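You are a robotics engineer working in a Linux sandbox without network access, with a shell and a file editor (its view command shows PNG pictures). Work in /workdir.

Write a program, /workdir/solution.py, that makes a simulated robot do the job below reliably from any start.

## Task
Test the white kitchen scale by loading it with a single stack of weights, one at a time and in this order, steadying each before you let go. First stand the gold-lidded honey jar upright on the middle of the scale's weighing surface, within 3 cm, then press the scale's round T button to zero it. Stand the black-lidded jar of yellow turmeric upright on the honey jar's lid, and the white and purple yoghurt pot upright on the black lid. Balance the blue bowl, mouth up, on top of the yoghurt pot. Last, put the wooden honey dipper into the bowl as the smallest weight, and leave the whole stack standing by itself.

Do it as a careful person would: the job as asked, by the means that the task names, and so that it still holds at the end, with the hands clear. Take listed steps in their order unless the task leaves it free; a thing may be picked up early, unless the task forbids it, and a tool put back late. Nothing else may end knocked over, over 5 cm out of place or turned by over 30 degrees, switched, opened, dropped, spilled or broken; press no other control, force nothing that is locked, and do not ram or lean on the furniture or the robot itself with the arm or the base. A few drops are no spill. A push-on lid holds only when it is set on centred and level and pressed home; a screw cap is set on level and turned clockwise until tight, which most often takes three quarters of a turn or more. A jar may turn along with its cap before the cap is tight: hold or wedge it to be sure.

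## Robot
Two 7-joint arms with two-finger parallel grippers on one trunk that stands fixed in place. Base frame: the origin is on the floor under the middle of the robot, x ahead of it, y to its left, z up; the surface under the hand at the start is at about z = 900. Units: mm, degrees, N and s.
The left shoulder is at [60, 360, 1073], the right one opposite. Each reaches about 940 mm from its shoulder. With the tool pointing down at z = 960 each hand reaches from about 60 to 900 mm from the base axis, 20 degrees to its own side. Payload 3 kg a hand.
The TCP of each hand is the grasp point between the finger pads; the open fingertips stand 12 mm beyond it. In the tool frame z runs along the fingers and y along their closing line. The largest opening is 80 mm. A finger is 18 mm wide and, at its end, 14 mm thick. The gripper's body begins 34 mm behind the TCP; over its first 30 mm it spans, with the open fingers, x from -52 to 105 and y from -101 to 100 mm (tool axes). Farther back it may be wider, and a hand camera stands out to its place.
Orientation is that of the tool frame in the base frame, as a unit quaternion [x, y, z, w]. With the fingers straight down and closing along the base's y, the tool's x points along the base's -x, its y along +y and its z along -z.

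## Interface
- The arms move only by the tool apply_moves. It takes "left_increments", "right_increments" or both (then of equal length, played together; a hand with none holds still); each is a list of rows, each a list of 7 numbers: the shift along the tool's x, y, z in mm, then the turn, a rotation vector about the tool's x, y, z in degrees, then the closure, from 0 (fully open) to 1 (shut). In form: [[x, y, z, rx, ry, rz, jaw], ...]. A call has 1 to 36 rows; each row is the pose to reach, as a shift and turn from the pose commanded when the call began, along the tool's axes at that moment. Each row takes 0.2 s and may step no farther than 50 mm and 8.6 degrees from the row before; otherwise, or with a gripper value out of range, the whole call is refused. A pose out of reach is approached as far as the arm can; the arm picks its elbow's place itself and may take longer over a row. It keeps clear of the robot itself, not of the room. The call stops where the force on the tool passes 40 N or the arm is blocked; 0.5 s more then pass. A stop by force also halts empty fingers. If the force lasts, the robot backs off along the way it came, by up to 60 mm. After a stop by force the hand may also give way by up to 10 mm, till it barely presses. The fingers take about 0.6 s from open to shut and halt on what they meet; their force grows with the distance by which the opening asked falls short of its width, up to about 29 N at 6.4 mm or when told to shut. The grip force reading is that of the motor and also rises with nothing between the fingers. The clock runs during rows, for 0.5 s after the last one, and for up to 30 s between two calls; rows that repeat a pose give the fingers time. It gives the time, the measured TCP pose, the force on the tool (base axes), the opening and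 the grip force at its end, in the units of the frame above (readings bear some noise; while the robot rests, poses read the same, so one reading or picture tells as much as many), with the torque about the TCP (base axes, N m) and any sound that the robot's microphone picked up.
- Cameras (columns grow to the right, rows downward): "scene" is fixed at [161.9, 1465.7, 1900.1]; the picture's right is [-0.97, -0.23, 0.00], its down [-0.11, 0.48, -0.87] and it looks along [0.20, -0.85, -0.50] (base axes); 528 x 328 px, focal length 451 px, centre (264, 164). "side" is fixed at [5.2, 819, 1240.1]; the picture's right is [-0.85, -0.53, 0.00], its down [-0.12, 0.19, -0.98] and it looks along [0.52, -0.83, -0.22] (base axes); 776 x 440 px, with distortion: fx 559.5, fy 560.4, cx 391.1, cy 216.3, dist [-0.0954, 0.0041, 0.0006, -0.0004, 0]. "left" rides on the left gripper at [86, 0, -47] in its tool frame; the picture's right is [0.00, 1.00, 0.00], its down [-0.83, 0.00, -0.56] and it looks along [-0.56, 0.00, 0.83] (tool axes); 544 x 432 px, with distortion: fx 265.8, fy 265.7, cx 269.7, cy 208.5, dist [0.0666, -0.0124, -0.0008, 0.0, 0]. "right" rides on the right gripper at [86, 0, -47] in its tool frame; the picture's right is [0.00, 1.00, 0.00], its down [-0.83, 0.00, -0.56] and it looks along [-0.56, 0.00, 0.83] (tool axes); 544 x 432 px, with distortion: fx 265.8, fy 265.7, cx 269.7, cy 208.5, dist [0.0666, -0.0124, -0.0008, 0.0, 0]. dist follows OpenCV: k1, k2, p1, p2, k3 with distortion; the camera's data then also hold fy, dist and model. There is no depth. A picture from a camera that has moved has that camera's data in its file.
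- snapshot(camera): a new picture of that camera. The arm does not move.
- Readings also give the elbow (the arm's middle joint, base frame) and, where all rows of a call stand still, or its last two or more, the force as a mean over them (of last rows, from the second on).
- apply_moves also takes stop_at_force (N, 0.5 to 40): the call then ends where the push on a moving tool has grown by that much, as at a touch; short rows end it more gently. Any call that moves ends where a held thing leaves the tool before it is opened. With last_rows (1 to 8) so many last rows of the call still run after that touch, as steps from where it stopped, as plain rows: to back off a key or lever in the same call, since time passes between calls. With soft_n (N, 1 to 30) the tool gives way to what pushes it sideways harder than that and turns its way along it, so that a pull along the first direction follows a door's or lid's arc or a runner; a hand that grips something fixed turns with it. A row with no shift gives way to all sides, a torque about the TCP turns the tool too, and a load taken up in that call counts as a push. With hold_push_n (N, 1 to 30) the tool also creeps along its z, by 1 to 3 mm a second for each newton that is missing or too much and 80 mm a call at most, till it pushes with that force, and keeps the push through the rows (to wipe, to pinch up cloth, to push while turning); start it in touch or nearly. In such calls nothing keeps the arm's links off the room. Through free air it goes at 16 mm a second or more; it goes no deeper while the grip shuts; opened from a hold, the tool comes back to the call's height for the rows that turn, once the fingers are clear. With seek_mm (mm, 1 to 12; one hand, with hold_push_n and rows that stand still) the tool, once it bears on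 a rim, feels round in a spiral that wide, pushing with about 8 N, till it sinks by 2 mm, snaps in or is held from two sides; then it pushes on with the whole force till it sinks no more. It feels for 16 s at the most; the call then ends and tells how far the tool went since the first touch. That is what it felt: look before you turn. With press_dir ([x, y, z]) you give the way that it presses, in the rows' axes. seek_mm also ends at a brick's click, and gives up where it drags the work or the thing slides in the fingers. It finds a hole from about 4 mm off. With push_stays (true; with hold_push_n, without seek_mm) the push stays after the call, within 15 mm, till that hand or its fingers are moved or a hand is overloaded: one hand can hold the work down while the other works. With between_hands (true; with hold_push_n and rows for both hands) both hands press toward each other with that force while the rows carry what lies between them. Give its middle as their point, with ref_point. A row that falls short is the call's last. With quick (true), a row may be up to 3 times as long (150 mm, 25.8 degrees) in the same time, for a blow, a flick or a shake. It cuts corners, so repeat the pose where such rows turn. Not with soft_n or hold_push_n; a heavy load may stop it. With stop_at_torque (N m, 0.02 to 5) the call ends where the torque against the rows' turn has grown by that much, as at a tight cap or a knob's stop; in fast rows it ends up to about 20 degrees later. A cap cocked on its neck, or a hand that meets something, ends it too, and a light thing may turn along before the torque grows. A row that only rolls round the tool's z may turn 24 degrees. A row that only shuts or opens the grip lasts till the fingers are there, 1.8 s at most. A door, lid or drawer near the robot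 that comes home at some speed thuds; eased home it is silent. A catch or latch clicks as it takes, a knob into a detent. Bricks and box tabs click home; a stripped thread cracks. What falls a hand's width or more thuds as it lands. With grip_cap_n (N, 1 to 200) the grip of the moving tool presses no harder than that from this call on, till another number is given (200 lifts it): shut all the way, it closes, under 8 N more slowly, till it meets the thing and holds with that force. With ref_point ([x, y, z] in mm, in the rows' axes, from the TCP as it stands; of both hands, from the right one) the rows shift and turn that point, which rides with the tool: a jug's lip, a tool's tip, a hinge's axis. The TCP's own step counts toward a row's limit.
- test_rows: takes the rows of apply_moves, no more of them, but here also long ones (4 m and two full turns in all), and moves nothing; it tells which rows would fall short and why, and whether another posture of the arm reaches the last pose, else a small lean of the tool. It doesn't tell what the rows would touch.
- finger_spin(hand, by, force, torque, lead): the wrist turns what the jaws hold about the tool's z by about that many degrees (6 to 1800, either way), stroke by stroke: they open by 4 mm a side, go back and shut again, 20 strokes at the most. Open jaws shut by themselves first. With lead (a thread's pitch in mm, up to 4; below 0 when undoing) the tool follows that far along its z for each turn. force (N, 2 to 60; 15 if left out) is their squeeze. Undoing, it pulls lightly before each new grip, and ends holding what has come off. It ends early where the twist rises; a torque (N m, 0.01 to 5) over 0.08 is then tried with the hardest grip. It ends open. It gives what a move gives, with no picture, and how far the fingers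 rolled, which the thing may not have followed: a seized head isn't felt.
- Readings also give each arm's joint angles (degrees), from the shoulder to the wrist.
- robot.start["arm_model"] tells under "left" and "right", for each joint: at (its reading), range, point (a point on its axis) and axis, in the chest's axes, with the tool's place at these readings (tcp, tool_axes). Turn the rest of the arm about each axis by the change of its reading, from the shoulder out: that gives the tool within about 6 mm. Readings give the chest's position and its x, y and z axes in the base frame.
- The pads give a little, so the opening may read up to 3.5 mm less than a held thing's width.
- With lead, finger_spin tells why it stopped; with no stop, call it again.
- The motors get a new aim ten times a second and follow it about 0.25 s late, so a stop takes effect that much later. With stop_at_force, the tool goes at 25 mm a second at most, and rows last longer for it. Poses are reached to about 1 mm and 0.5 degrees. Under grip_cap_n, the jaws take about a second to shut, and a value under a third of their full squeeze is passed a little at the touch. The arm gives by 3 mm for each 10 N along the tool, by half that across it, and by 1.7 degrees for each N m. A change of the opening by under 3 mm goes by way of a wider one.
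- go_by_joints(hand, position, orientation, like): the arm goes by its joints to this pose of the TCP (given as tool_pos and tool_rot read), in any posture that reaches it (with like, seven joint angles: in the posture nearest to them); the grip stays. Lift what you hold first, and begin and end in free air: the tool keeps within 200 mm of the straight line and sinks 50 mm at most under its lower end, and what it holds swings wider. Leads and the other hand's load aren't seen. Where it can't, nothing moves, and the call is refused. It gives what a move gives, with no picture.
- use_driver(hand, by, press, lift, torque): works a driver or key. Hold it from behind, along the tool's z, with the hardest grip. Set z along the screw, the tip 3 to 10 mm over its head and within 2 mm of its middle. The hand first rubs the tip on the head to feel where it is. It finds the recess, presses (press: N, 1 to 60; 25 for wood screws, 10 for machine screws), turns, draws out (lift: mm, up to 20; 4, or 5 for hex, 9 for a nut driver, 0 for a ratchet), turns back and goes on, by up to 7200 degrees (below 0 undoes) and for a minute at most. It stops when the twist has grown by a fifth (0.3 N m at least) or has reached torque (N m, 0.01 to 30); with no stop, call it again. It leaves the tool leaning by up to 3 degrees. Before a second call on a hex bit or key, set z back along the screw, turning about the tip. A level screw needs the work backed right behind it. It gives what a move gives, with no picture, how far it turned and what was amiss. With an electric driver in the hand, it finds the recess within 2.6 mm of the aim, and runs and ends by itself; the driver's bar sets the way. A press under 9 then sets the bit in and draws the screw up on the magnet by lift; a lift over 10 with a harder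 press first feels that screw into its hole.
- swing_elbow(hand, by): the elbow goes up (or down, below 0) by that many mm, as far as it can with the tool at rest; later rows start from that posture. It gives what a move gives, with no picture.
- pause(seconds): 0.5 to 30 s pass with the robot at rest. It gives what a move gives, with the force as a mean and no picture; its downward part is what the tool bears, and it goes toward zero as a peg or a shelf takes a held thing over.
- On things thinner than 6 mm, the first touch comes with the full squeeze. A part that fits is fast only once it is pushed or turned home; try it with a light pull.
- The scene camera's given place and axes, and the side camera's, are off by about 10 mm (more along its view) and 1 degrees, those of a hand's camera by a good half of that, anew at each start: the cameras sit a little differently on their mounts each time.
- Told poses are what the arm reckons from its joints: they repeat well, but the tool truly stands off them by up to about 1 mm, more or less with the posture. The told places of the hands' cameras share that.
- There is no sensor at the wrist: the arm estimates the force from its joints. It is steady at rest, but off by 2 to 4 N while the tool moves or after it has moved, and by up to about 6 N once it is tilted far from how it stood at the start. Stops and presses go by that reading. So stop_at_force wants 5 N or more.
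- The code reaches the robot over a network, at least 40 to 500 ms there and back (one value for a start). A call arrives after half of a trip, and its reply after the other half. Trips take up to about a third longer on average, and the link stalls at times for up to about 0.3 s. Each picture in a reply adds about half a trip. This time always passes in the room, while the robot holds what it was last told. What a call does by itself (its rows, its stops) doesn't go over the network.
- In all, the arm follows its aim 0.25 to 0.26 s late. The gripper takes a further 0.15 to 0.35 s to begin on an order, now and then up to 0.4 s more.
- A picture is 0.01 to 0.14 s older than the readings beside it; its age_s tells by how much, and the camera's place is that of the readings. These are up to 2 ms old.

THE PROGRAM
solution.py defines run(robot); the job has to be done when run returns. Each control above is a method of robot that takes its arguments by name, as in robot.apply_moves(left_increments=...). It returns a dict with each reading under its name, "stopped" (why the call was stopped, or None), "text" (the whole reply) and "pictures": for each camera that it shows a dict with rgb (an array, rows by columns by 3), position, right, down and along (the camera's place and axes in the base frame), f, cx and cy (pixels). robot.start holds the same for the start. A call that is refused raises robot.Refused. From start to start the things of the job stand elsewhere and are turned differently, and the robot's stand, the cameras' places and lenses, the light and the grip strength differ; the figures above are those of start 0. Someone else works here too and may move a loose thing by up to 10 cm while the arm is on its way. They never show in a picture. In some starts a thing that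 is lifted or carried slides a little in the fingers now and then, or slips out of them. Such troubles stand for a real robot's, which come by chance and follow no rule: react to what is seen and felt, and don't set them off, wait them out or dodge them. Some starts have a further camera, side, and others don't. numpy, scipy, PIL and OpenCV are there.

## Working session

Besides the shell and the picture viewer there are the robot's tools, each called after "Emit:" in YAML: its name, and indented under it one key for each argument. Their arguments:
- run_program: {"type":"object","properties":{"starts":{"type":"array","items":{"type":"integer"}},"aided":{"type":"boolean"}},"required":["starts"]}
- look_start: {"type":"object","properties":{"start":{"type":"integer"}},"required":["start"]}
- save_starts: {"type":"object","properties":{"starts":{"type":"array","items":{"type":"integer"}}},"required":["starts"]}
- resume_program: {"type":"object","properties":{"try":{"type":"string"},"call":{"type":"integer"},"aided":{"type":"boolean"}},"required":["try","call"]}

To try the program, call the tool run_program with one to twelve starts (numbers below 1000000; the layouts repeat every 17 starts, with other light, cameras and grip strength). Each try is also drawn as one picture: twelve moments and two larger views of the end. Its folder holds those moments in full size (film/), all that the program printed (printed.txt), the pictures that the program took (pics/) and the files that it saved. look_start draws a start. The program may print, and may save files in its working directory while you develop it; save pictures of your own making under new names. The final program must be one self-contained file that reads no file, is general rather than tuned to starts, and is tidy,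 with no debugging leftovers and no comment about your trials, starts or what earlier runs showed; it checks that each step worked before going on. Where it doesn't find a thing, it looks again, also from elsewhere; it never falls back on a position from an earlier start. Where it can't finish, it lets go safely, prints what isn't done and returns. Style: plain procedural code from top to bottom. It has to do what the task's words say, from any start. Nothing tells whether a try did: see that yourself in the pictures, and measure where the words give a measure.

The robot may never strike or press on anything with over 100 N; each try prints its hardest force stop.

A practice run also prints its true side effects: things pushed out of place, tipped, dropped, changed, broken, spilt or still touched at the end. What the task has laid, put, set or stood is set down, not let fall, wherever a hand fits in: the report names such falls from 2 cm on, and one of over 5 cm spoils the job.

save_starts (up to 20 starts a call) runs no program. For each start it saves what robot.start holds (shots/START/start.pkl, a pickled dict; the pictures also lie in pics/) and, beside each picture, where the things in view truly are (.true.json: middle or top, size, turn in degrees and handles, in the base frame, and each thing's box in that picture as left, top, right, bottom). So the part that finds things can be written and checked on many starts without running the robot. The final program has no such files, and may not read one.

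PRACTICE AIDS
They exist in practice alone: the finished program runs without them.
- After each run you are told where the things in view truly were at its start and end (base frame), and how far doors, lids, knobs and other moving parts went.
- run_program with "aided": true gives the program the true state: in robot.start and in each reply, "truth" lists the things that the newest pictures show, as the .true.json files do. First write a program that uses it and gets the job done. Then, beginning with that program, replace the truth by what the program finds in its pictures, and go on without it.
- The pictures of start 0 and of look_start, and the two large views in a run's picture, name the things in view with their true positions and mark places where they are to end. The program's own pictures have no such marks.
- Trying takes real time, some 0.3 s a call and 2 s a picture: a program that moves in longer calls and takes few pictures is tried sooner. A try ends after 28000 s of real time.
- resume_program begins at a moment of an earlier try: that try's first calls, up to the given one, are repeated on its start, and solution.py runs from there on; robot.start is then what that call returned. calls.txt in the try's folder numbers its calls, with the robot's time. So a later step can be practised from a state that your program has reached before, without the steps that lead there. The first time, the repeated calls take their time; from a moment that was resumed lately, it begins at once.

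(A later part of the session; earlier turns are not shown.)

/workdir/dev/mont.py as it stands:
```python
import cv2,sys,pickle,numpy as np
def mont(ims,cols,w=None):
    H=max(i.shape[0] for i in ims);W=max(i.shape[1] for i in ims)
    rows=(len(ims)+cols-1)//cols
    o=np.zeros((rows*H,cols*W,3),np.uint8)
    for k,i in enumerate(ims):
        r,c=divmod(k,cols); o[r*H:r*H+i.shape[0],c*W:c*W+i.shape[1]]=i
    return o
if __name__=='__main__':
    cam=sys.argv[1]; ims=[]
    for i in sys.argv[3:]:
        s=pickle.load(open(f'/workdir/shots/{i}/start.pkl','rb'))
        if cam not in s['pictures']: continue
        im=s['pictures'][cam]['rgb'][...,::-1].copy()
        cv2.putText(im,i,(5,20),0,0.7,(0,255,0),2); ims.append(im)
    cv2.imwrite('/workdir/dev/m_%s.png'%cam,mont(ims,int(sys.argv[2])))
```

View /workdir/runs/023_start208/film.png

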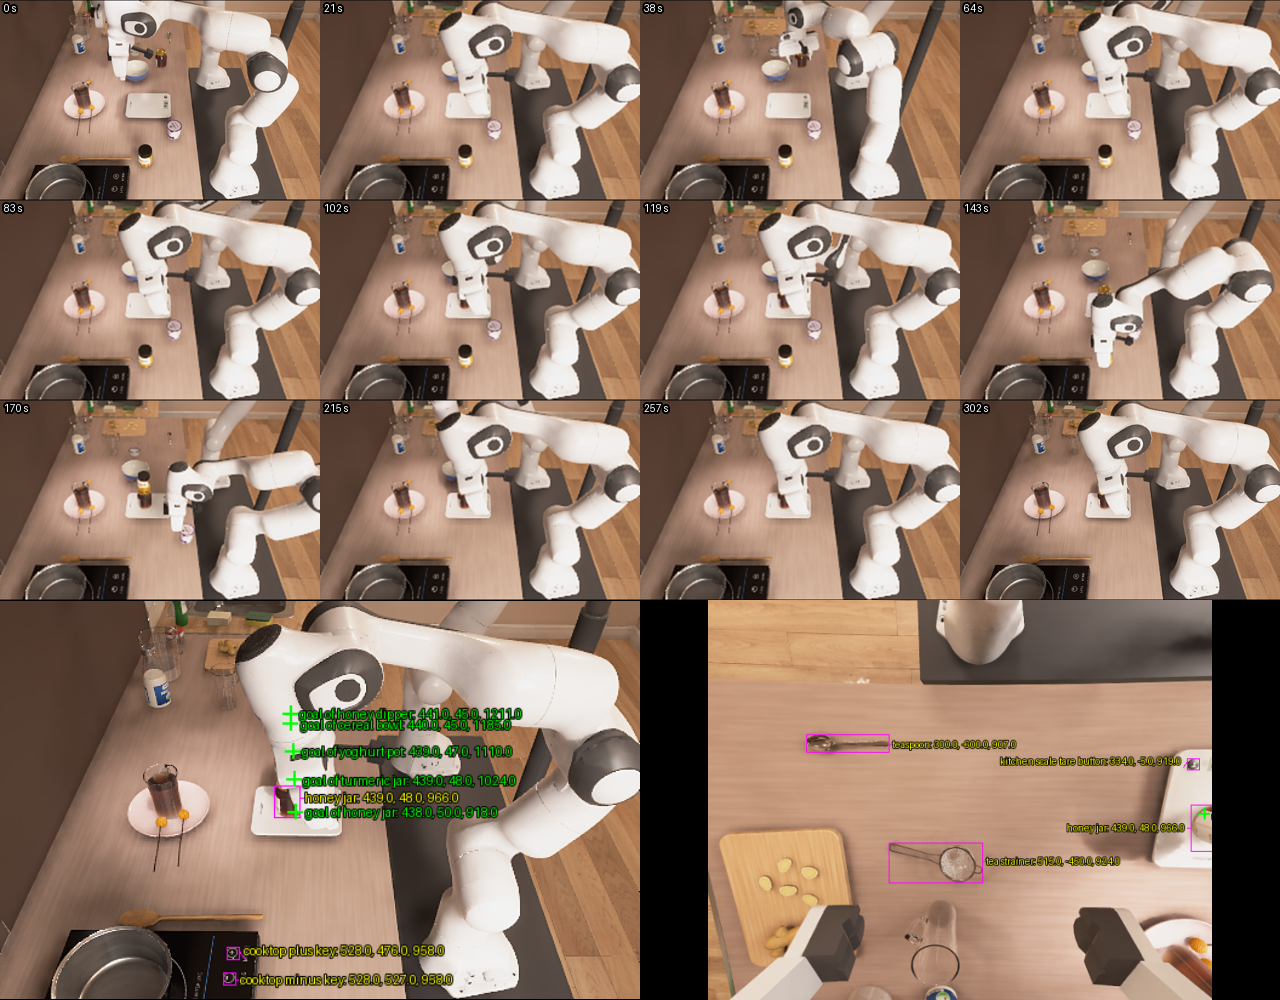

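Emit:
run_program:
  starts: [210,211,212,213,214,215,216,217,218,219,220]

```text
start 210: the program ran to its end; ended at 294 s after 166 calls; force stops 0; side effects: none; picture: runs/024_start210/film.png
truly, at the start (base frame, mm): honey jar middle [283.0, -137.0, 948.0], turned -85.0 degrees; kitchen scale pan top [438.0, 0.0, 918.0], turned -90.0 degrees; kitchen scale tare button middle [334.0, -55.0, 919.0], slid to -0.0 (shut 0.0, open 2.0); turmeric jar middle [369.0, 322.0, 943.0], turned 141.0 degrees; lid middle [283.0, -137.0, 992.0], turned -85.0 degrees; yoghurt pot middle [348.0, 194.0, 934.0], turned 40.0 degrees; black jar lid middle [369.0, 322.0, 982.0], turned 141.0 degrees; cereal bowl middle [500.0, -233.0, 934.0], turned -90.0 degrees; honey dipper middle [777.0, -148.0, 908.0], turned -132.0 degrees; cooktop plus key middle [528.0, 426.0, 958.0], slid to -0.0 (shut 0.0, open 2.0); cooktop minus key middle [528.0, 477.0, 958.0], slid to -0.0 (shut 0.0, open 2.0); kitchen scale middle [420.0, 0.0, 909.0], turned -90.0 degrees; wooden spoon middle [630.0, 315.0, 908.0], turned 2.0 degrees
truly, at the end (base frame, mm): honey jar middle [439.0, 1.0, 966.0], turned -85.0 degrees; kitchen scale pan top [438.0, 0.0, 918.0], turned -90.0 degrees; kitchen scale tare button middle [334.0, -55.0, 919.0], slid to -0.0 (shut 0.0, open 2.0); turmeric jar middle [438.0, 0.0, 1060.0], turned 141.0 degrees; lid middle [439.0, 1.0, 1010.0], turned -85.0 degrees; yoghurt pot middle [439.0, 2.0, 1141.0], turned 41.0 degrees; black jar lid middle [438.0, 1.0, 1099.0], turned 141.0 degrees; cereal bowl middle [438.0, 6.0, 1208.0], turned -85.0 degrees; honey dipper middle [439.0, 7.0, 1205.0], turned -136.0 degrees; tea strainer middle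 [515.0, -500.0, 924.0], turned 82.0 degrees
truly, parts that move: kitchen scale tare button slides from 0 (shut) to 2 (open) mm: -0 at the start, -0 to 1.4 on the way, -0 at the end; cooktop plus key slides from 0 (shut) to 2 (open) mm: -0 at the start, -0 to -0 on the way, -0 at the end; cooktop minus key slides from 0 (shut) to 2 (open) mm: -0 at the start, -0 to -0 on the way, -0 at the end; cooktop power key slides from 0 (shut) to 2 (open) mm: -0 at the start, -0 to -0 on the way, -0 at the end; top drawer unit drawer slides from 0 (shut) to 475 (open) mm: 0 at the start, 0 to 0 on the way, 0 at the end; second drawer unit drawer slides from 0 (shut) to 475 (open) mm: 0 at the start, 0 to 0 on the way, 0 at the end; tea cupboard drawer slides from 0 (shut) to 475 (open) mm: 0 at the start, 0 to 0 on the way, 0 at the end
the honey jar stands 1.9 mm off centre
the turmeric jar stands 1.0 mm off centre
the yoghurt pot stands 2.2 mm off centre
the bowl stands 3.4 mm off centre
done: the scale was zeroed and the whole stack stands

start 211: the program ran to its end; ended at 294 s after 181 calls; force stops 0; side effects: none; picture: runs/024_start211/film.png
truly, at the start (base frame, mm): honey jar middle [333.0, -185.0, 948.0], turned -109.0 degrees; kitchen scale pan top [488.0, 100.0, 918.0], turned -90.0 degrees; turmeric jar middle [427.0, 460.0, 943.0], turned -43.0 degrees; lid middle [333.0, -185.0, 992.0], turned -109.0 degrees; yoghurt pot middle [376.0, 250.0, 934.0], turned 84.0 degrees; black jar lid middle [427.0, 460.0, 982.0], turned -43.0 degrees; cereal bowl middle [550.0, -133.0, 934.0], turned -90.0 degrees; honey dipper middle [827.0, -48.0, 908.0], turned -132.0 degrees; tea strainer middle [565.0, -400.0, 924.0], turned 82.0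 degrees; glass mug middle [698.0, -400.0, 961.0], turned -125.0 degrees; cooktop plus key middle [578.0, 526.0, 958.0], slid to -0.0 (shut 0.0, open 2.0); cooktop minus key middle [578.0, 577.0, 958.0], slid to -0.0 (shut 0.0, open 2.0); kitchen scale middle [470.0, 100.0, 909.0], turned -90.0 degrees; wooden spoon middle [680.0, 415.0, 908.0], turned 2.0 degrees; lid middle [920.0, -390.0, 1085.0], turned -100.0 degrees; glass mug middle [790.0, 88.0, 969.0], turned -90.0 degrees
truly, at the end (base frame, mm): honey jar middle [489.0, 99.0, 966.0], turned -108.0 degrees; kitchen scale pan top [488.0, 100.0, 918.0], turned -90.0 degrees; kitchen scale tare button middle [384.0, 45.0, 919.0], slid to -0.0 (shut 0.0, open 2.0); turmeric jar middle [488.0, 99.0, 1060.0], turned -43.0 degrees; lid middle [489.0, 99.0, 1010.0], turned -108.0 degrees; yoghurt pot middle [489.0, 98.0, 1141.0], turned 85.0 degrees; black jar lid middle [489.0, 99.0, 1099.0], turned -43.0 degrees; cereal bowl middle [489.0, 102.0, 1208.0], turned -86.0 degrees; honey dipper middle [492.0, 104.0, 1205.0], turned -132.0 degrees; cooktop plus key middle [578.0, 526.0, 958.0], slid to -0.0 (shut 0.0, open 2.0); teaspoon middle [350.0, -550.0, 907.0], turned -90.0 degrees; tea strainer middle [565.0, -400.0, 924.0], turned 82.0 degrees; cooktop minus key middle [578.0, 577.0, 958.0], slid to -0.0 (shut 0.0, open 2.0)
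truly, parts that move: cooktop plus key slides from 0 (shut) to 2 (open) mm: -0 at the start, -0 to -0 on the way, -0 at the end; cooktop minus key slides from 0 (shut) to 2 (open) mm: -0 at the start, -0 to -0 on the way, -0 at the end; kitchen scale tare button slides from 0 (shut) to 2 (open) mm: -0 at the start, -0 to 1.6 on the way, -0 at the end; top drawer unit drawer slides from 0 (shut) to 475 (open) mm: 0 at the start, 0 to 0 on the way, 0 at the end; tea cupboard drawer slides from 0 (shut) to 475 (open) mm: 0 at the start, 0 to 0 on the way, 0 at the end; second drawer unit drawer slides from 0 (shut) to 475 (open) mm: 0 at the start, 0 to 0 on the way, 0 at the end; cooktop power key slides from 0 (shut) to 2 (open) mm: -0 at the start, -0 to -0 on the way, -0 at the end; pan cupboard drawer slides from 0 (shut) to 475 (open) mm: 0 at the start, 0 to 0 on the way, 0 at the end
the honey jar stands 1.2 mm off centre
the turmeric jar stands 1.3 mm off centre
the yoghurt pot stands 1.3 mm off centre
the bowl stands 4.2 mm off centre
done: the scale was zeroed and the whole stack stands

start 212: the program ran to its end; ended at 300 s after 181 calls; force stops 0; side effects: none; picture: runs/024_start212/film.png
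truly, at the start (base frame, mm): honey jar middle [430.0, -290.0, 948.0], turned 22.0 degrees; kitchen scale pan top [538.0, 0.0, 918.0], turned -90.0 degrees; kitchen scale tare button middle [434.0, -55.0, 919.0], slid to -0.0 (shut 0.0, open 2.0); turmeric jar middle [472.0, 311.0, 943.0], turned -69.0 degrees; lid middle [430.0, -290.0, 992.0], turned 22.0 degrees; yoghurt pot middle [376.0, 416.0, 934.0], turned -178.0 degrees; black jar lid middle [472.0, 311.0, 982.0], turned -69.0 degrees; cereal bowl middle [600.0, -233.0, 934.0], turned -90.0 degrees; honey dipper middle [877.0, -148.0, 908.0], turned -132.0 degrees; cooktop plus key middle [628.0, 426.0, 958.0], slid to -0.0 (shut 0.0, open 2.0); kitchen scale middle [520.0, 0.0, 909.0], turned -90.0 degrees; wooden spoon middle [730.0, 315.0, 908.0], turned 2.0 degrees; cooktop minus key middle [628.0, 477.0, 958.0], slid to -0.0 (shut 0.0, open 2.0); dried flower middle [794.0, 104.0, 921.0], turned -90.0 degrees; dried flower middle [843.0, 125.0, 922.0], turned -90.0 degrees; glass mug middle [840.0, -12.0, 969.0], turned -90.0 degrees
truly, at the end (base frame, mm): honey jar middle [539.0, 0.0, 966.0], turned 22.0 degrees; kitchen scale pan top [538.0, 0.0, 918.0], turned -90.0 degrees; kitchen scale tare button middle [434.0, -55.0, 919.0], slid to -0.0 (shut 0.0, open 2.0); turmeric jar middle [539.0, 0.0, 1060.0], turned -69.0 degrees; lid middle [539.0, 0.0, 1010.0], turned 22.0 degrees; yoghurt pot middle [538.0, -1.0, 1141.0], turned -178.0 degrees; black jar lid middle [539.0, 0.0, 1099.0], turned -69.0 degrees; cereal bowl middle [537.0, 1.0, 1208.0], turned -88.0 degrees; honey dipper middle [538.0, 1.0, 1204.0], turned -144.0 degrees; cooktop plus key middle [628.0, 426.0, 958.0], slid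 to -0.0 (shut 0.0, open 2.0); cooktop minus key middle [628.0, 477.0, 958.0], slid to -0.0 (shut 0.0, open 2.0)
truly, parts that move: kitchen scale tare button slides from 0 (shut) to 2 (open) mm: -0 at the start, -0 to 1.5 on the way, -0 at the end; cooktop plus key slides from 0 (shut) to 2 (open) mm: -0 at the start, -0 to -0 on the way, -0 at the end; cooktop minus key slides from 0 (shut) to 2 (open) mm: -0 at the start, -0 to -0 on the way, -0 at the end; top drawer unit drawer slides from 0 (shut) to 475 (open) mm: 0 at the start, 0 to 0 on the way, 0 at the end; second drawer unit drawer slides from 0 (shut) to 475 (open) mm: 0 at the start, 0 to 0 on the way, 0 at the end; cooktop power key slides from 0 (shut) to 2 (open) mm: -0 at the start, -0 to -0 on the way, -0 at the end; pan cupboard drawer slides from 0 (shut) to 475 (open) mm: 0 at the start, 0 to 0 on the way, 0 at the end
the honey jar stands 1.2 mm off centre
the turmeric jar stands 1.4 mm off centre
the yoghurt pot stands 1.2 mm off centre
the bowl stands 3.3 mm off centre
done: the scale was zeroed and the whole stack stands

start 213: the program ran to its end; ended at 310 s after 181 calls; force stops 0; side effects: none; picture: runs/024_start213/film.png
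truly, at the start (base frame, mm): honey jar middle [449.0, -399.0, 948.0], turned -63.0 degrees; kitchen scale pan top [538.0, 0.0, 918.0], turned -90.0 degrees; kitchen scale tare button middle [434.0, -55.0, 919.0], slid to -0.0 (shut 0.0, open 2.0); turmeric jar middle [524.0, 264.0, 943.0], turned -113.0 degrees; lid middle [449.0, -399.0, 992.0], turned -63.0 degrees; yoghurt pot middle [368.0, 388.0, 934.0], turned -104.0 degrees; black jar lid middle [524.0, 264.0, 982.0], turned -113.0 degrees; cereal bowl middle [600.0, -233.0, 934.0], turned -90.0 degrees; honey dipper middle [877.0, -148.0, 908.0], turned -132.0 degrees; kitchen scale middle [520.0, 0.0, 909.0], turned -90.0 degrees; tea strainer middle [615.0, -500.0, 924.0], turned 82.0 degrees
truly, at the end (base frame, mm): honey jar middle [539.0, 1.0, 966.0], turned -62.0 degrees; kitchen scale pan top [538.0, 0.0, 918.0], turned -90.0 degrees; kitchen scale tare button middle [434.0, -55.0, 919.0], slid to -0.0 (shut 0.0, open 2.0); turmeric jar middle [536.0, 3.0, 1060.0], turned -112.0 degrees; lid middle [539.0, 1.0, 1010.0], turned -62.0 degrees; yoghurt pot middle [535.0, 3.0, 1141.0], turned -103.0 degrees; black jar lid middle [536.0, 3.0, 1099.0], turned -112.0 degrees; cereal bowl middle [537.0, 5.0, 1208.0], turned -88.0 degrees; honey dipper middle [542.0, 8.0, 1204.0], turned -147.0 degrees
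truly, parts that move: kitchen scale tare button slides from 0 (shut) to 2 (open) mm: -0 at the start, -0 to 1.5 on the way, -0 at the end; cooktop plus key slides from 0 (shut) to 2 (open) mm: -0 at the start, -0 to -0 on the way, -0 at the end; cooktop minus key slides from 0 (shut) to 2 (open) mm: -0 at the start, -0 to -0 on the way, -0 at the end; top drawer unit drawer slides from 0 (shut) to 475 (open) mm: 0 at the start, 0 to 0 on the way, 0 at the end; tea cupboard drawer slides from 0 (shut) to 475 (open) mm: 0 at the start, 0 to 0 on the way, 0 at the end; second drawer unit drawer slides from 0 (shut) to 475 (open) mm: 0 at the start, 0 to 0 on the way, 0 at the end; cooktop power key slides from 0 (shut) to 2 (open) mm: -0 at the start, -0 to -0 on the way, -0 at the end; pan cupboard drawer slides from 0 (shut) to 475 (open) mm: 0 at the start, 0 to 0 on the way, 0 at the end
the honey jar stands 1.2 mm off centre
the turmeric jar stands 1.8 mm off centre
the yoghurt pot stands 0.7 mm off centre
the bowl stands 3.5 mm off centre
done: the scale was zeroed and the whole stack stands

start 214: the program ran to its end; ended at 354 s after 195 calls; force stops 0; side effects: none; picture: runs/024_start214/film.png
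truly, at the start (base frame, mm): honey jar middle [308.0, -227.0, 948.0], turned -142.0 degrees; kitchen scale pan top [488.0, 50.0, 918.0], turned -90.0 degrees; kitchen scale tare button middle [384.0, -5.0, 919.0], slid to -0.0 (shut 0.0, open 2.0); turmeric jar middle [563.0, 286.0, 943.0], turned 92.0 degrees; lid middle [308.0, -227.0, 992.0], turned -142.0 degrees; yoghurt pot middle [362.0, 303.0, 934.0], turned 35.0 degrees; black jar lid middle [563.0, 286.0, 982.0], turned 92.0 degrees; cereal bowl middle [550.0, -183.0, 934.0], turned -90.0 degrees; honey dipper middle [827.0, -98.0, 908.0], turned -132.0 degrees; glass mug middle [790.0, 38.0, 969.0], turned -90.0 degrees; cooktop plus key middle [578.0, 476.0, 958.0], slid to -0.0 (shut 0.0, open 2.0); kitchen scale middle [470.0, 50.0, 909.0], turned -90.0 degrees; glass mug middle [698.0, -450.0, 961.0], turned -125.0 degrees; dried flower middle [744.0, 154.0, 921.0], turned -90.0 degrees; wooden spoon middle [680.0, 365.0, 908.0], turned 2.0 degrees; tea strainer middle [565.0, -450.0, 924.0], turned 82.0 degrees
truly, at the end (base frame, mm): honey jar middle [490.0, 49.0, 966.0], turned -141.0 degrees; kitchen scale pan top [488.0, 50.0, 918.0], turned -90.0 degrees; kitchen scale tare button middle [384.0, -5.0, 919.0], slid to -0.0 (shut 0.0, open 2.0); turmeric jar middle [488.0, 51.0, 1060.0], turned 92.0 degrees; lid middle [490.0, 49.0, 1010.0], turned -141.0 degrees; yoghurt pot middle [492.0, 52.0, 1141.0], turned 34.0 degrees; black jar lid middle [488.0, 51.0, 1099.0], turned 92.0 degrees; cereal bowl middle [488.0, 54.0, 1208.0], turned -87.0 degrees; honey dipper middle [494.0, 60.0, 1205.0], turned -136.0 degrees; cooktop plus key middle [578.0, 476.0, 958.0], slid to -0.0 (shut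 0.0, open 2.0); cooktop minus key middle [578.0, 527.0, 958.0], slid to -0.0 (shut 0.0, open 2.0); tea strainer middle [565.0, -450.0, 924.0], turned 82.0 degrees; teaspoon middle [350.0, -600.0, 907.0], turned -90.0 degrees
truly, parts that move: kitchen scale tare button slides from 0 (shut) to 2 (open) mm: -0 at the start, -0 to 1.5 on the way, -0 at the end; cooktop plus key slides from 0 (shut) to 2 (open) mm: -0 at the start, -0 to -0 on the way, -0 at the end; cooktop minus key slides from 0 (shut) to 2 (open) mm: -0 at the start, -0 to -0 on the way, -0 at the end; top drawer unit drawer slides from 0 (shut) to 475 (open) mm: 0 at the start, 0 to 0 on the way, 0 at the end; tea cupboard drawer slides from 0 (shut) to 475 (open) mm: 0 at the start, 0 to 0 on the way, 0 at the end; second drawer unit drawer slides from 0 (shut) to 475 (open) mm: 0 at the start, 0 to 0 on the way, 0 at the end; cooktop power key slides from 0 (shut) to 2 (open) mm: -0 at the start, -0 to -0 on the way, -0 at the end
the honey jar stands 0.9 mm off centre
the turmeric jar stands 1.1 mm off centre
no grip on the yoghurt pot; looking again
the yoghurt pot stands 0.7 mm off centre
the bowl stands 4.3 mm off centre
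done: the scale was zeroed and the whole stack stands

start 215: the program ran to its end; ended at 303 s after 181 calls; force stops 0; side effects: none; picture: runs/024_start215/film.png
truly, at the start (base frame, mm): honey jar middle [387.0, -97.0, 948.0], turned -105.0 degrees; kitchen scale pan top [488.0, 50.0, 918.0], turned -90.0 degrees; kitchen scale tare button middle [384.0, -5.0, 919.0], slid to -0.0 (shut 0.0, open 2.0); turmeric jar middle [517.0, 274.0, 943.0], turned -58.0 degrees; lid middle [387.0, -97.0, 992.0], turned -105.0 degrees; yoghurt pot middle [383.0, 271.0, 934.0], turned -21.0 degrees; black jar lid middle [517.0, 274.0, 982.0], turned -58.0 degrees; cereal bowl middle [550.0, -183.0, 934.0], turned -90.0 degrees; honey dipper middle [827.0, -98.0, 908.0], turned -132.0 degrees; cooktop plus key middle [578.0, 476.0, 958.0], slid to -0.0 (shut 0.0, open 2.0); cooktop minus key middle [578.0, 527.0, 958.0], slid to -0.0 (shut 0.0, open 2.0); wooden spoon middle [680.0, 365.0, 908.0], turned 2.0 degrees; steel saucepan middle [730.0, 657.0, 1020.0], turned 106.0 degrees; glass mug middle [698.0, -450.0, 961.0], turned -125.0 degrees; induction cooktop middle [715.0, 570.0, 929.0], turned -90.0 degrees; tea strainer middle [565.0, -450.0, 924.0], turned 82.0 degrees
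truly, at the end (base frame, mm): honey jar middle [489.0, 50.0, 966.0], turned -104.0 degrees; kitchen scale pan top [488.0, 50.0, 918.0], turned -90.0 degrees; kitchen scale tare button middle [384.0, -5.0, 919.0], slid to -0.0 (shut 0.0, open 2.0); turmeric jar middle [488.0, 49.0, 1060.0], turned -58.0 degrees; lid middle [489.0, 50.0, 1010.0], turned -104.0 degrees; yoghurt pot middle [489.0, 50.0, 1141.0], turned -21.0 degrees; black jar lid middle [488.0, 49.0, 1099.0], turned -58.0 degrees; cereal bowl middle [489.0, 55.0, 1208.0], turned -88.0 degrees; honey dipper middle [494.0, 60.0, 1205.0], turned -134.0 degrees; tea strainer middle [565.0, -450.0, 924.0], turned 82.0 degrees; teaspoon middle [350.0, -600.0, 907.0], turned -90.0 degrees
truly, parts that move: kitchen scale tare button slides from 0 (shut) to 2 (open) mm: -0 at the start, -0 to 1.7 on the way, -0 at the end; cooktop plus key slides from 0 (shut) to 2 (open) mm: -0 at the start, -0 to -0 on the way, -0 at the end; cooktop minus key slides from 0 (shut) to 2 (open) mm: -0 at the start, -0 to -0 on the way, -0 at the end; top drawer unit drawer slides from 0 (shut) to 475 (open) mm: 0 at the start, 0 to 0 on the way, 0 at the end; second drawer unit drawer slides from 0 (shut) to 475 (open) mm: 0 at the start, 0 to 0 on the way, 0 at the end; tea cupboard drawer slides from 0 (shut) to 475 (open) mm: 0 at the start, 0 to 0 on the way, 0 at the end
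the honey jar stands 0.9 mm off centre
the turmeric jar stands 0.6 mm off centre
the yoghurt pot stands 3.3 mm off centre
the bowl stands 3.2 mm off centre
done: the scale was zeroed and the whole stack stands

start 216: the program ran to its end; ended at 309 s after 199 calls; force stops 0; side effects: none; picture: runs/024_start216/film.png
truly, at the start (base frame, mm): honey jar middle [396.0, -98.0, 948.0], turned -141.0 degrees; kitchen scale pan top [538.0, 50.0, 918.0], turned -90.0 degrees; kitchen scale tare button middle [434.0, -5.0, 919.0], slid to -0.0 (shut 0.0, open 2.0); turmeric jar middle [565.0, 236.0, 943.0], turned -23.0 degrees; lid middle [396.0, -98.0, 992.0], turned -141.0 degrees; yoghurt pot middle [345.0, 73.0, 934.0], turned 66.0 degrees; black jar lid middle [565.0, 236.0, 982.0], turned -23.0 degrees; cereal bowl middle [600.0, -183.0, 934.0], turned -90.0 degrees; honey dipper middle [877.0, -98.0, 908.0], turned -132.0 degrees; tea strainer middle [615.0, -450.0, 924.0], turned 82.0 degrees; glass mug middle [748.0, -450.0, 961.0], turned -125.0 degrees; cooktop plus key middle [628.0, 476.0, 958.0], slid to -0.0 (shut 0.0, open 2.0); kitchen scale middle [520.0, 50.0, 909.0], turned -90.0 degrees; cooktop minus key middle [628.0, 527.0, 958.0], slid to -0.0 (shut 0.0, open 2.0); lid middle [970.0, -440.0, 1085.0], turned -100.0 degrees; glass mug middle [840.0, 38.0, 969.0], turned -90.0 degrees
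truly, at the end (base frame, mm): honey jar middle [539.0, 50.0, 966.0], turned -141.0 degrees; kitchen scale pan top [538.0, 50.0, 918.0], turned -90.0 degrees; kitchen scale tare button middle [434.0, -5.0, 919.0], slid to -0.0 (shut 0.0, open 2.0); turmeric jar middle [538.0, 50.0, 1060.0], turned -23.0 degrees; lid middle [539.0, 50.0, 1010.0], turned -141.0 degrees; yoghurt pot middle [538.0, 52.0, 1141.0], turned 66.0 degrees; black jar lid middle [538.0, 50.0, 1099.0], turned -23.0 degrees; cereal bowl middle [535.0, 55.0, 1208.0], turned -87.0 degrees; honey dipper middle [537.0, 60.0, 1205.0], turned -141.0 degrees; cooktop plus key middle [628.0, 476.0, 958.0], slid to -0.0 (shut 0.0, open 2.0); teaspoon middle [400.0, -600.0, 907.0], turned -90.0 degrees
truly, parts that move: kitchen scale tare button slides from 0 (shut) to 2 (open) mm: -0 at the start, -0 to 1.5 on the way, -0 at the end; cooktop plus key slides from 0 (shut) to 2 (open) mm: -0 at the start, -0 to -0 on the way, -0 at the end; cooktop minus key slides from 0 (shut) to 2 (open) mm: -0 at the start, -0 to -0 on the way, -0 at the end; top drawer unit drawer slides from 0 (shut) to 475 (open) mm: 0 at the start, 0 to 0 on the way, 0 at the end; second drawer unit drawer slides from 0 (shut) to 475 (open) mm: 0 at the start, 0 to 0 on the way, 0 at the end
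the honey jar stands 0.9 mm off centre
the turmeric jar stands 1.3 mm off centre
the yoghurt pot stands 1.5 mm off centre
the bowl stands 3.9 mm off centre
done: the scale was zeroed and the whole stack stands

start 217: the program ran to its end; ended at 330 s after 201 calls; force stops 0; side effects: none; picture: runs/024_start217/film.png
truly, at the start (base frame, mm): honey jar middle [449.0, -395.0, 948.0], turned -8.0 degrees; kitchen scale pan top [588.0, -50.0, 918.0], turned -90.0 degrees; kitchen scale tare button middle [484.0, -105.0, 919.0], slid to -0.0 (shut 0.0, open 2.0); turmeric jar middle [545.0, 262.0, 943.0], turned -105.0 degrees; lid middle [449.0, -395.0, 992.0], turned -8.0 degrees; yoghurt pot middle [585.0, 95.0, 934.0], turned 154.0 degrees; black jar lid middle [545.0, 262.0, 982.0], turned -105.0 degrees; cereal bowl middle [650.0, -283.0, 934.0], turned -90.0 degrees; honey dipper middle [927.0, -198.0, 908.0], turned -132.0 degrees; cooktop plus key middle [678.0, 376.0, 958.0], slid to -0.0 (shut 0.0, open 2.0); tea strainer middle [665.0, -550.0, 924.0], turned 82.0 degrees; kitchen scale middle [570.0, -50.0, 909.0], turned -90.0 degrees; glass mug middle [798.0, -550.0, 961.0], turned -125.0 degrees; cooktop minus key middle [678.0, 427.0, 958.0], slid to -0.0 (shut 0.0, open 2.0); wooden spoon middle [780.0, 265.0, 908.0], turned 2.0 degrees; dried flower middle [844.0, 54.0, 921.0], turned -90.0 degrees
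truly, at the end (base frame, mm): honey jar middle [589.0, -51.0, 966.0], turned -4.0 degrees; kitchen scale pan top [588.0, -50.0, 918.0], turned -90.0 degrees; kitchen scale tare button middle [484.0, -105.0, 919.0], slid to -0.0 (shut 0.0, open 2.0); turmeric jar middle [590.0, -51.0, 1060.0], turned -104.0 degrees; lid middle [589.0, -51.0, 1010.0], turned -4.0 degrees; yoghurt pot middle [587.0, -52.0, 1141.0], turned -161.0 degrees; black jar lid middle [590.0, -51.0, 1099.0], turned -104.0 degrees; cereal bowl middle [586.0, -55.0, 1208.0], turned -90.0 degrees; honey dipper middle [588.0, -54.0, 1204.0], turned -149.0 degrees
truly, parts that move: kitchen scale tare button slides from 0 (shut) to 2 (open) mm: -0 at the start, -0 to 1.5 on the way, -0 at the end; cooktop plus key slides from 0 (shut) to 2 (open) mm: -0 at the start, -0 to -0 on the way, -0 at the end; cooktop minus key slides from 0 (shut) to 2 (open) mm: -0 at the start, -0 to -0 on the way, -0 at the end; cooktop power key slides from 0 (shut) to 2 (open) mm: -0 at the start, -0 to -0 on the way, -0 at the end; tea cupboard drawer slides from 0 (shut) to 475 (open) mm: 0 at the start, 0 to 0 on the way, 0 at the end
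the honey jar slipped out of the fingers
the honey jar stands 0.6 mm off centre
the turmeric jar stands 0.6 mm off centre
the yoghurt pot stands 4.3 mm off centre
the bowl stands 0.8 mm off centre
done: the scale was zeroed and the whole stack stands

start 218: the program ran to its end; ended at 332 s after 184 calls; force stops 0; side effects: none; picture: runs/024_start218/film.png
truly, at the start (base frame, mm): honey jar middle [350.0, -103.0, 948.0], turned 18.0 degrees; kitchen scale pan top [488.0, 50.0, 918.0], turned -90.0 degrees; kitchen scale tare button middle [384.0, -5.0, 919.0], slid to -0.0 (shut 0.0, open 2.0); turmeric jar middle [572.0, 224.0, 943.0], turned -16.0 degrees; lid middle [350.0, -103.0, 992.0], turned 18.0 degrees; yoghurt pot middle [431.0, 425.0, 934.0], turned 162.0 degrees; black jar lid middle [572.0, 224.0, 982.0], turned -16.0 degrees; cereal bowl middle [550.0, -183.0, 934.0], turned -90.0 degrees; honey dipper middle [827.0, -98.0, 908.0], turned -132.0 degrees; cooktop plus key middle [578.0, 476.0, 958.0], slid to -0.0 (shut 0.0, open 2.0); wooden spoon middle [680.0, 365.0, 908.0], turned 2.0 degrees; cooktop minus key middle [578.0, 527.0, 958.0], slid to -0.0 (shut 0.0, open 2.0); dried flower middle [744.0, 154.0, 921.0], turned -90.0 degrees; glass mug middle [790.0, 38.0, 969.0], turned -90.0 degrees; dried flower middle [794.0, 175.0, 922.0], turned -90.0 degrees; steel saucepan middle [730.0, 657.0, 1020.0], turned 106.0 degrees
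truly, at the end (base frame, mm): honey jar middle [489.0, 50.0, 966.0], turned 18.0 degrees; kitchen scale pan top [488.0, 50.0, 918.0], turned -90.0 degrees; kitchen scale tare button middle [384.0, -5.0, 919.0], slid to -0.0 (shut 0.0, open 2.0); turmeric jar middle [491.0, 50.0, 1060.0], turned -15.0 degrees; lid middle [489.0, 50.0, 1010.0], turned 18.0 degrees; yoghurt pot middle [491.0, 49.0, 1141.0], turned 162.0 degrees; black jar lid middle [491.0, 50.0, 1099.0], turned -15.0 degrees; cereal bowl middle [491.0, 50.0, 1208.0], turned -88.0 degrees; honey dipper middle [493.0, 51.0, 1205.0], turned -136.0 degrees; tea strainer middle [565.0, -450.0, 924.0], turned 82.0 degrees; teaspoon middle [350.0, -600.0, 907.0], turned -90.0 degrees
truly, parts that move: kitchen scale tare button slides from 0 (shut) to 2 (open) mm: -0 at the start, -0 to 1.6 on the way, -0 at the end; cooktop plus key slides from 0 (shut) to 2 (open) mm: -0 at the start, -0 to -0 on the way, -0 at the end; cooktop minus key slides from 0 (shut) to 2 (open) mm: -0 at the start, -0 to -0 on the way, -0 at the end; cooktop power key slides from 0 (shut) to 2 (open) mm: -0 at the start, -0 to -0 on the way, -0 at the end
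the honey jar stands 1.0 mm off centre
the turmeric jar stands 1.0 mm off centre
the yoghurt pot stands 2.7 mm off centre
the bowl stands 1.8 mm off centre
done: the scale was zeroed and the whole stack stands

start 219: the program ran to its end; ended at 354 s after 196 calls; force stops 0; side effects: none; picture: runs/024_start219/film.png
truly, at the start (base frame, mm): honey jar middle [505.0, -195.0, 948.0], turned -47.0 degrees; kitchen scale pan top [588.0, 50.0, 918.0], turned -90.0 degrees; kitchen scale tare button middle [484.0, -5.0, 919.0], slid to -0.0 (shut 0.0, open 2.0); turmeric jar middle [614.0, 209.0, 943.0], turned -57.0 degrees; lid middle [505.0, -195.0, 992.0], turned -47.0 degrees; yoghurt pot middle [430.0, 308.0, 934.0], turned 109.0 degrees; black jar lid middle [614.0, 209.0, 982.0], turned -57.0 degrees; cereal bowl middle [650.0, -183.0, 934.0], turned -90.0 degrees; honey dipper middle [927.0, -98.0, 908.0], turned -132.0 degrees; tea strainer middle [665.0, -450.0, 924.0], turned 82.0 degrees; kitchen scale middle [570.0, 50.0, 909.0], turned -90.0 degrees
truly, at the end (base frame, mm): honey jar middle [589.0, 50.0, 966.0], turned -48.0 degrees; kitchen scale pan top [588.0, 50.0, 918.0], turned -90.0 degrees; kitchen scale tare button middle [484.0, -5.0, 919.0], slid to -0.0 (shut 0.0, open 2.0); turmeric jar middle [587.0, 51.0, 1060.0], turned -72.0 degrees; lid middle [589.0, 50.0, 1010.0], turned -48.0 degrees; yoghurt pot middle [587.0, 50.0, 1141.0], turned 109.0 degrees; black jar lid middle [587.0, 51.0, 1099.0], turned -72.0 degrees; cereal bowl middle [586.0, 49.0, 1208.0], turned -89.0 degrees; honey dipper middle [586.0, 48.0, 1204.0], turned -143.0 degrees
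truly, parts that move: kitchen scale tare button slides from 0 (shut) to 2 (open) mm: -0 at the start, -0 to 1.5 on the way, -0 at the end; cooktop plus key slides from 0 (shut) to 2 (open) mm: -0 at the start, -0 to -0 on the way, -0 at the end; cooktop minus key slides from 0 (shut) to 2 (open) mm: -0 at the start, -0 to -0 on the way, -0 at the end; top drawer unit drawer slides from 0 (shut) to 475 (open) mm: 0 at the start, 0 to 0 on the way, 0 at the end; second drawer unit drawer slides from 0 (shut) to 475 (open) mm: 0 at the start, 0 to 0 on the way, 0 at the end; pan cupboard drawer slides from 0 (shut) to 475 (open) mm: 0 at the start, 0 to 0 on the way, 0 at the end
the honey jar stands 1.1 mm off centre
the turmeric jar stands 1.1 mm off centre
the yoghurt pot stands 2.2 mm off centre
the bowl stands 1.3 mm off centre
done: the scale was zeroed and the whole stack stands

start 220: the program ran to its end; ended at 293 s after 184 calls; force stops 0; side effects: none; picture: runs/024_start220/film.png
truly, at the start (base frame, mm): honey jar middle [353.0, -235.0, 948.0], turned 4.0 degrees; kitchen scale pan top [538.0, 50.0, 918.0], turned -90.0 degrees; kitchen scale tare button middle [434.0, -5.0, 919.0], slid to -0.0 (shut 0.0, open 2.0); turmeric jar middle [717.0, 202.0, 943.0], turned 85.0 degrees; lid middle [353.0, -235.0, 992.0], turned 4.0 degrees; yoghurt pot middle [421.0, 281.0, 934.0], turned 69.0 degrees; black jar lid middle [717.0, 202.0, 982.0], turned 85.0 degrees; cereal bowl middle [600.0, -183.0, 934.0], turned -90.0 degrees; honey dipper middle [877.0, -98.0, 908.0], turned -132.0 degrees; kitchen scale middle [520.0, 50.0, 909.0], turned -90.0 degrees; cooktop plus key middle [628.0, 476.0, 958.0], slid to -0.0 (shut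 0.0, open 2.0); tea strainer middle [615.0, -450.0, 924.0], turned 82.0 degrees; wooden spoon middle [730.0, 365.0, 908.0], turned 2.0 degrees; dried flower middle [794.0, 154.0, 921.0], turned -90.0 degrees; cooktop minus key middle [628.0, 527.0, 958.0], slid to -0.0 (shut 0.0, open 2.0); glass mug middle [748.0, -450.0, 961.0], turned -125.0 degrees
truly, at the end (base frame, mm): honey jar middle [540.0, 50.0, 966.0], turned 4.0 degrees; kitchen scale pan top [538.0, 50.0, 918.0], turned -90.0 degrees; kitchen scale tare button middle [434.0, -5.0, 919.0], slid to -0.0 (shut 0.0, open 2.0); turmeric jar middle [540.0, 50.0, 1060.0], turned 84.0 degrees; lid middle [540.0, 50.0, 1010.0], turned 4.0 degrees; yoghurt pot middle [541.0, 50.0, 1141.0], turned 69.0 degrees; black jar lid middle [540.0, 50.0, 1099.0], turned 84.0 degrees; cereal bowl middle [538.0, 52.0, 1208.0], turned -88.0 degrees; honey dipper middle [539.0, 54.0, 1205.0], turned -139.0 degrees; cooktop plus key middle [628.0, 476.0, 958.0], slid to -0.0 (shut 0.0, open 2.0); teaspoon middle [400.0, -600.0, 907.0], turned -90.0 degrees
truly, parts that move: kitchen scale tare button slides from 0 (shut) to 2 (open) mm: -0 at the start, -0 to 1.4 on the way, -0 at the end; cooktop plus key slides from 0 (shut) to 2 (open) mm: -0 at the start, -0 to -0 on the way, -0 at the end; cooktop minus key slides from 0 (shut) to 2 (open) mm: -0 at the start, -0 to -0 on the way, -0 at the end; top drawer unit drawer slides from 0 (shut) to 475 (open) mm: 0 at the start, 0 to 0 on the way, 0 at the end; tea cupboard drawer slides from 0 (shut) to 475 (open) mm: 0 at the start, 0 to 0 on the way, 0 at the end; second drawer unit drawer slides from 0 (shut) to 475 (open) mm: 0 at the start, 0 to 0 on the way,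 0 at the end; pan cupboard drawer slides from 0 (shut) to 475 (open) mm: 0 at the start, 0 to 0 on the way, 0 at the end
the honey jar stands 1.0 mm off centre
the turmeric jar stands 0.7 mm off centre
the yoghurt pot stands 0.7 mm off centre
the bowl stands 2.9 mm off centre
done: the scale was zeroed and the whole stack stands
```

```bash
cd /workdir; ls runs/023_start208; ls runs/023_start208/pics | tr '\n' ' '; echo; grep -n "snapshot" runs/023_start208/calls.txt | head -60; sed -n 1,5p runs/023_start208/calls.txt | cut -c1-250; cat dev/view.py
```

```text
calls.txt
film
film.png
pics
printed.txt
solution.py
000_left.json 000_left.png 000_right.json 000_right.png 000_scene.json 000_scene.png 000_side.json 000_side.png 002_left.json 002_left.png 005_left.json 005_left.png 009_right.json 009_right.png 011_right.json 011_right.png 016_right.json 016_right.png 020_right.json 020_right.png 024_left.json 024_left.png 027_left.json 027_left.png 029_left.json 029_left.png 032_left.json 032_left.png 034_left.json 034_left.png 037_left.json 037_left.png 041_right.json 041_right.png 043_right.json 043_right.png 046_right.json 046_right.png 048_right.json 048_right.png 051_right.json 051_right.png 053_right.json 053_right.png 057_right.json 057_right.png 060_right.json 060_right.png 065_right.json 065_right.png 083_right.json 083_right.png 087_right.json 087_right.png 099_right.json 099_right.png 104_left.json 104_left.png 108_left.json 108_left.png 124_left.json 124_left.png 127_left.json 127_left.png 132_left.json 132_left.png 136_left.json 136_left.png 139_left.json 139_left.png 159_right.json 159_right.png 175_right.json 175_right.png 178_right.json 178_right.png 182_right.json 182_right.png 196_right.json 196_right.png 202_right.json 202_right.png 205_right.json 205_right.png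 209_right.json 209_right.png 223_right.json 223_right.png 226_right.json 226_right.png 
2:2 2.1 s snapshot
4:4 5.8 s snapshot
7:7 13.0 s snapshot
9:9 16.8 s snapshot
13:13 25.8 s snapshot
16:16 27.3 s snapshot
19:19 34.6 s snapshot
21:21 38.3 s snapshot
23:23 41.8 s snapshot
25:25 44.0 s snapshot
27:27 47.7 s snapshot
29:29 50.6 s snapshot
32:32 56.9 s snapshot
34:34 60.7 s snapshot
36:36 64.3 s snapshot
38:38 66.4 s snapshot
40:40 70.1 s snapshot
42:42 73.0 s snapshot
45:45 76.8 s snapshot
48:48 80.5 s snapshot
52:52 84.0 s snapshot
66:66 111.0 s snapshot
69:69 113.2 s snapshot
79:79 127.2 s snapshot
83:83 134.8 s snapshot
87:87 138.3 s snapshot
100:100 163.0 s snapshot
103:103 166.3 s snapshot
107:107 170.4 s snapshot
111:111 174.2 s snapshot
114:114 176.1 s snapshot
133:133 189.4 s snapshot
146:146 215.2 s snapshot
149:149 218.6 s snapshot
153:153 223.0 s snapshot
165:165 247.6 s snapshot
170:170 262.5 s snapshot
173:173 264.2 s snapshot
177:177 268.9 s snapshot
189:189 296.0 s snapshot
192:192 297.5 s snapshot
1 1.9 s apply_moves
2 2.1 s snapshot
3 5.7 s apply_moves
4 5.8 s snapshot
5 10.1 s apply_moves
import sys,pickle,cv2,numpy as np
sys.path.insert(0,'/workdir/dev')
from mont import mont
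L=pickle.load(open(sys.argv[1]+'/log.pkl','rb')); sc=float(sys.argv[2]); cols=int(sys.argv[3])
idx=[int(i) for i in sys.argv[4:]] or range(len(L))
ims=[]
for i in idx:
    im=cv2.resize(L[i]['pic']['rgb'][...,::-1],None,fx=sc,fy=sc,interpolation=cv2.INTER_AREA if sc<1 else cv2.INTER_CUBIC)
    cv2.putText(im,f"{i} {L[i]['tag']}",(3,14),0,0.5,(0,255,0),1); ims.append(im)
cv2.imwrite('/workdir/dev/v.png',mont(ims,cols))
```

```bash
cd /workdir; cat > dev/pv.py <<'E'
import sys,cv2,glob,numpy as np
sys.path.insert(0,'/workdir/dev')
from mont import mont
run=sys.argv[1]; sc=float(sys.argv[2]); cols=int(sys.argv[3])
fs=sorted(f for f in glob.glob(run+'/pics/*.png') if not f.split('/')[-1].startswith('000'))
idx=[int(i) for i in sys.argv[4:]] or range(len(fs))
ims=[]
for i in idx:
    im=cv2.resize(cv2.imread(fs[i]),None,fx=sc,fy=sc,interpolation=cv2.INTER_AREA if sc<1 else cv2.INTER_CUBIC)
    cv2.putText(im,f"{i} {fs[i].split('/')[-1][:-4]}",(3,14),0,0.5,(0,255,0),1); ims.append(im)
cv2.imwrite('/workdir/dev/v.png',mont(ims,cols))
E
python3 dev/pv.py runs/023_start208 0.7 4 23 27 28 29 30 32 39 40
```

```text
(no output)
```

View /workdir/dev/v.png

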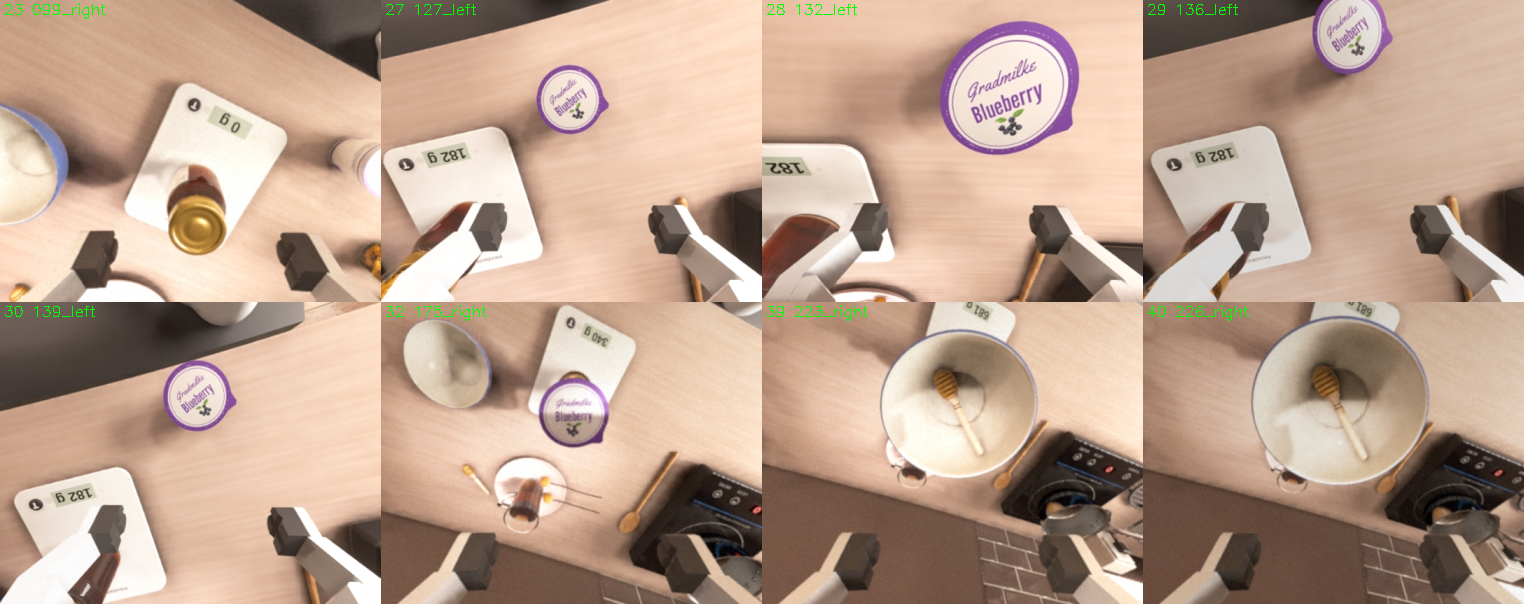

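```bash
cd /workdir; cat > dev/pv2.py <<'E'
import sys,cv2,glob,numpy as np
sys.path.insert(0,'/workdir/dev')
from mont import mont
ims=[]
for spec in sys.argv[3:]:
    run,rng=spec.split(':'); a,b=map(int,rng.split('-'))
    fs=sorted(f for f in glob.glob(run+'/pics/*.png') if not f.split('/')[-1].startswith('000'))
    for i in range(a,b+1):
        im=cv2.resize(cv2.imread(fs[i]),None,fx=float(sys.argv[1]),fy=float(sys.argv[1]),interpolation=cv2.INTER_AREA)
        cv2.putText(im,f"{run[-3:]} {i} {fs[i].split('/')[-1][:-4]}",(3,14),0,0.45,(0,255,0),1); ims.append(im)
cv2.imwrite('/workdir/dev/v.png',mont(ims,int(sys.argv[2])))
E
python3 dev/pv2.py 0.42 7 runs/023_start205:26-32 runs/023_start207:26-32 runs/024_start214:26-32
```

```text
(no output)
```

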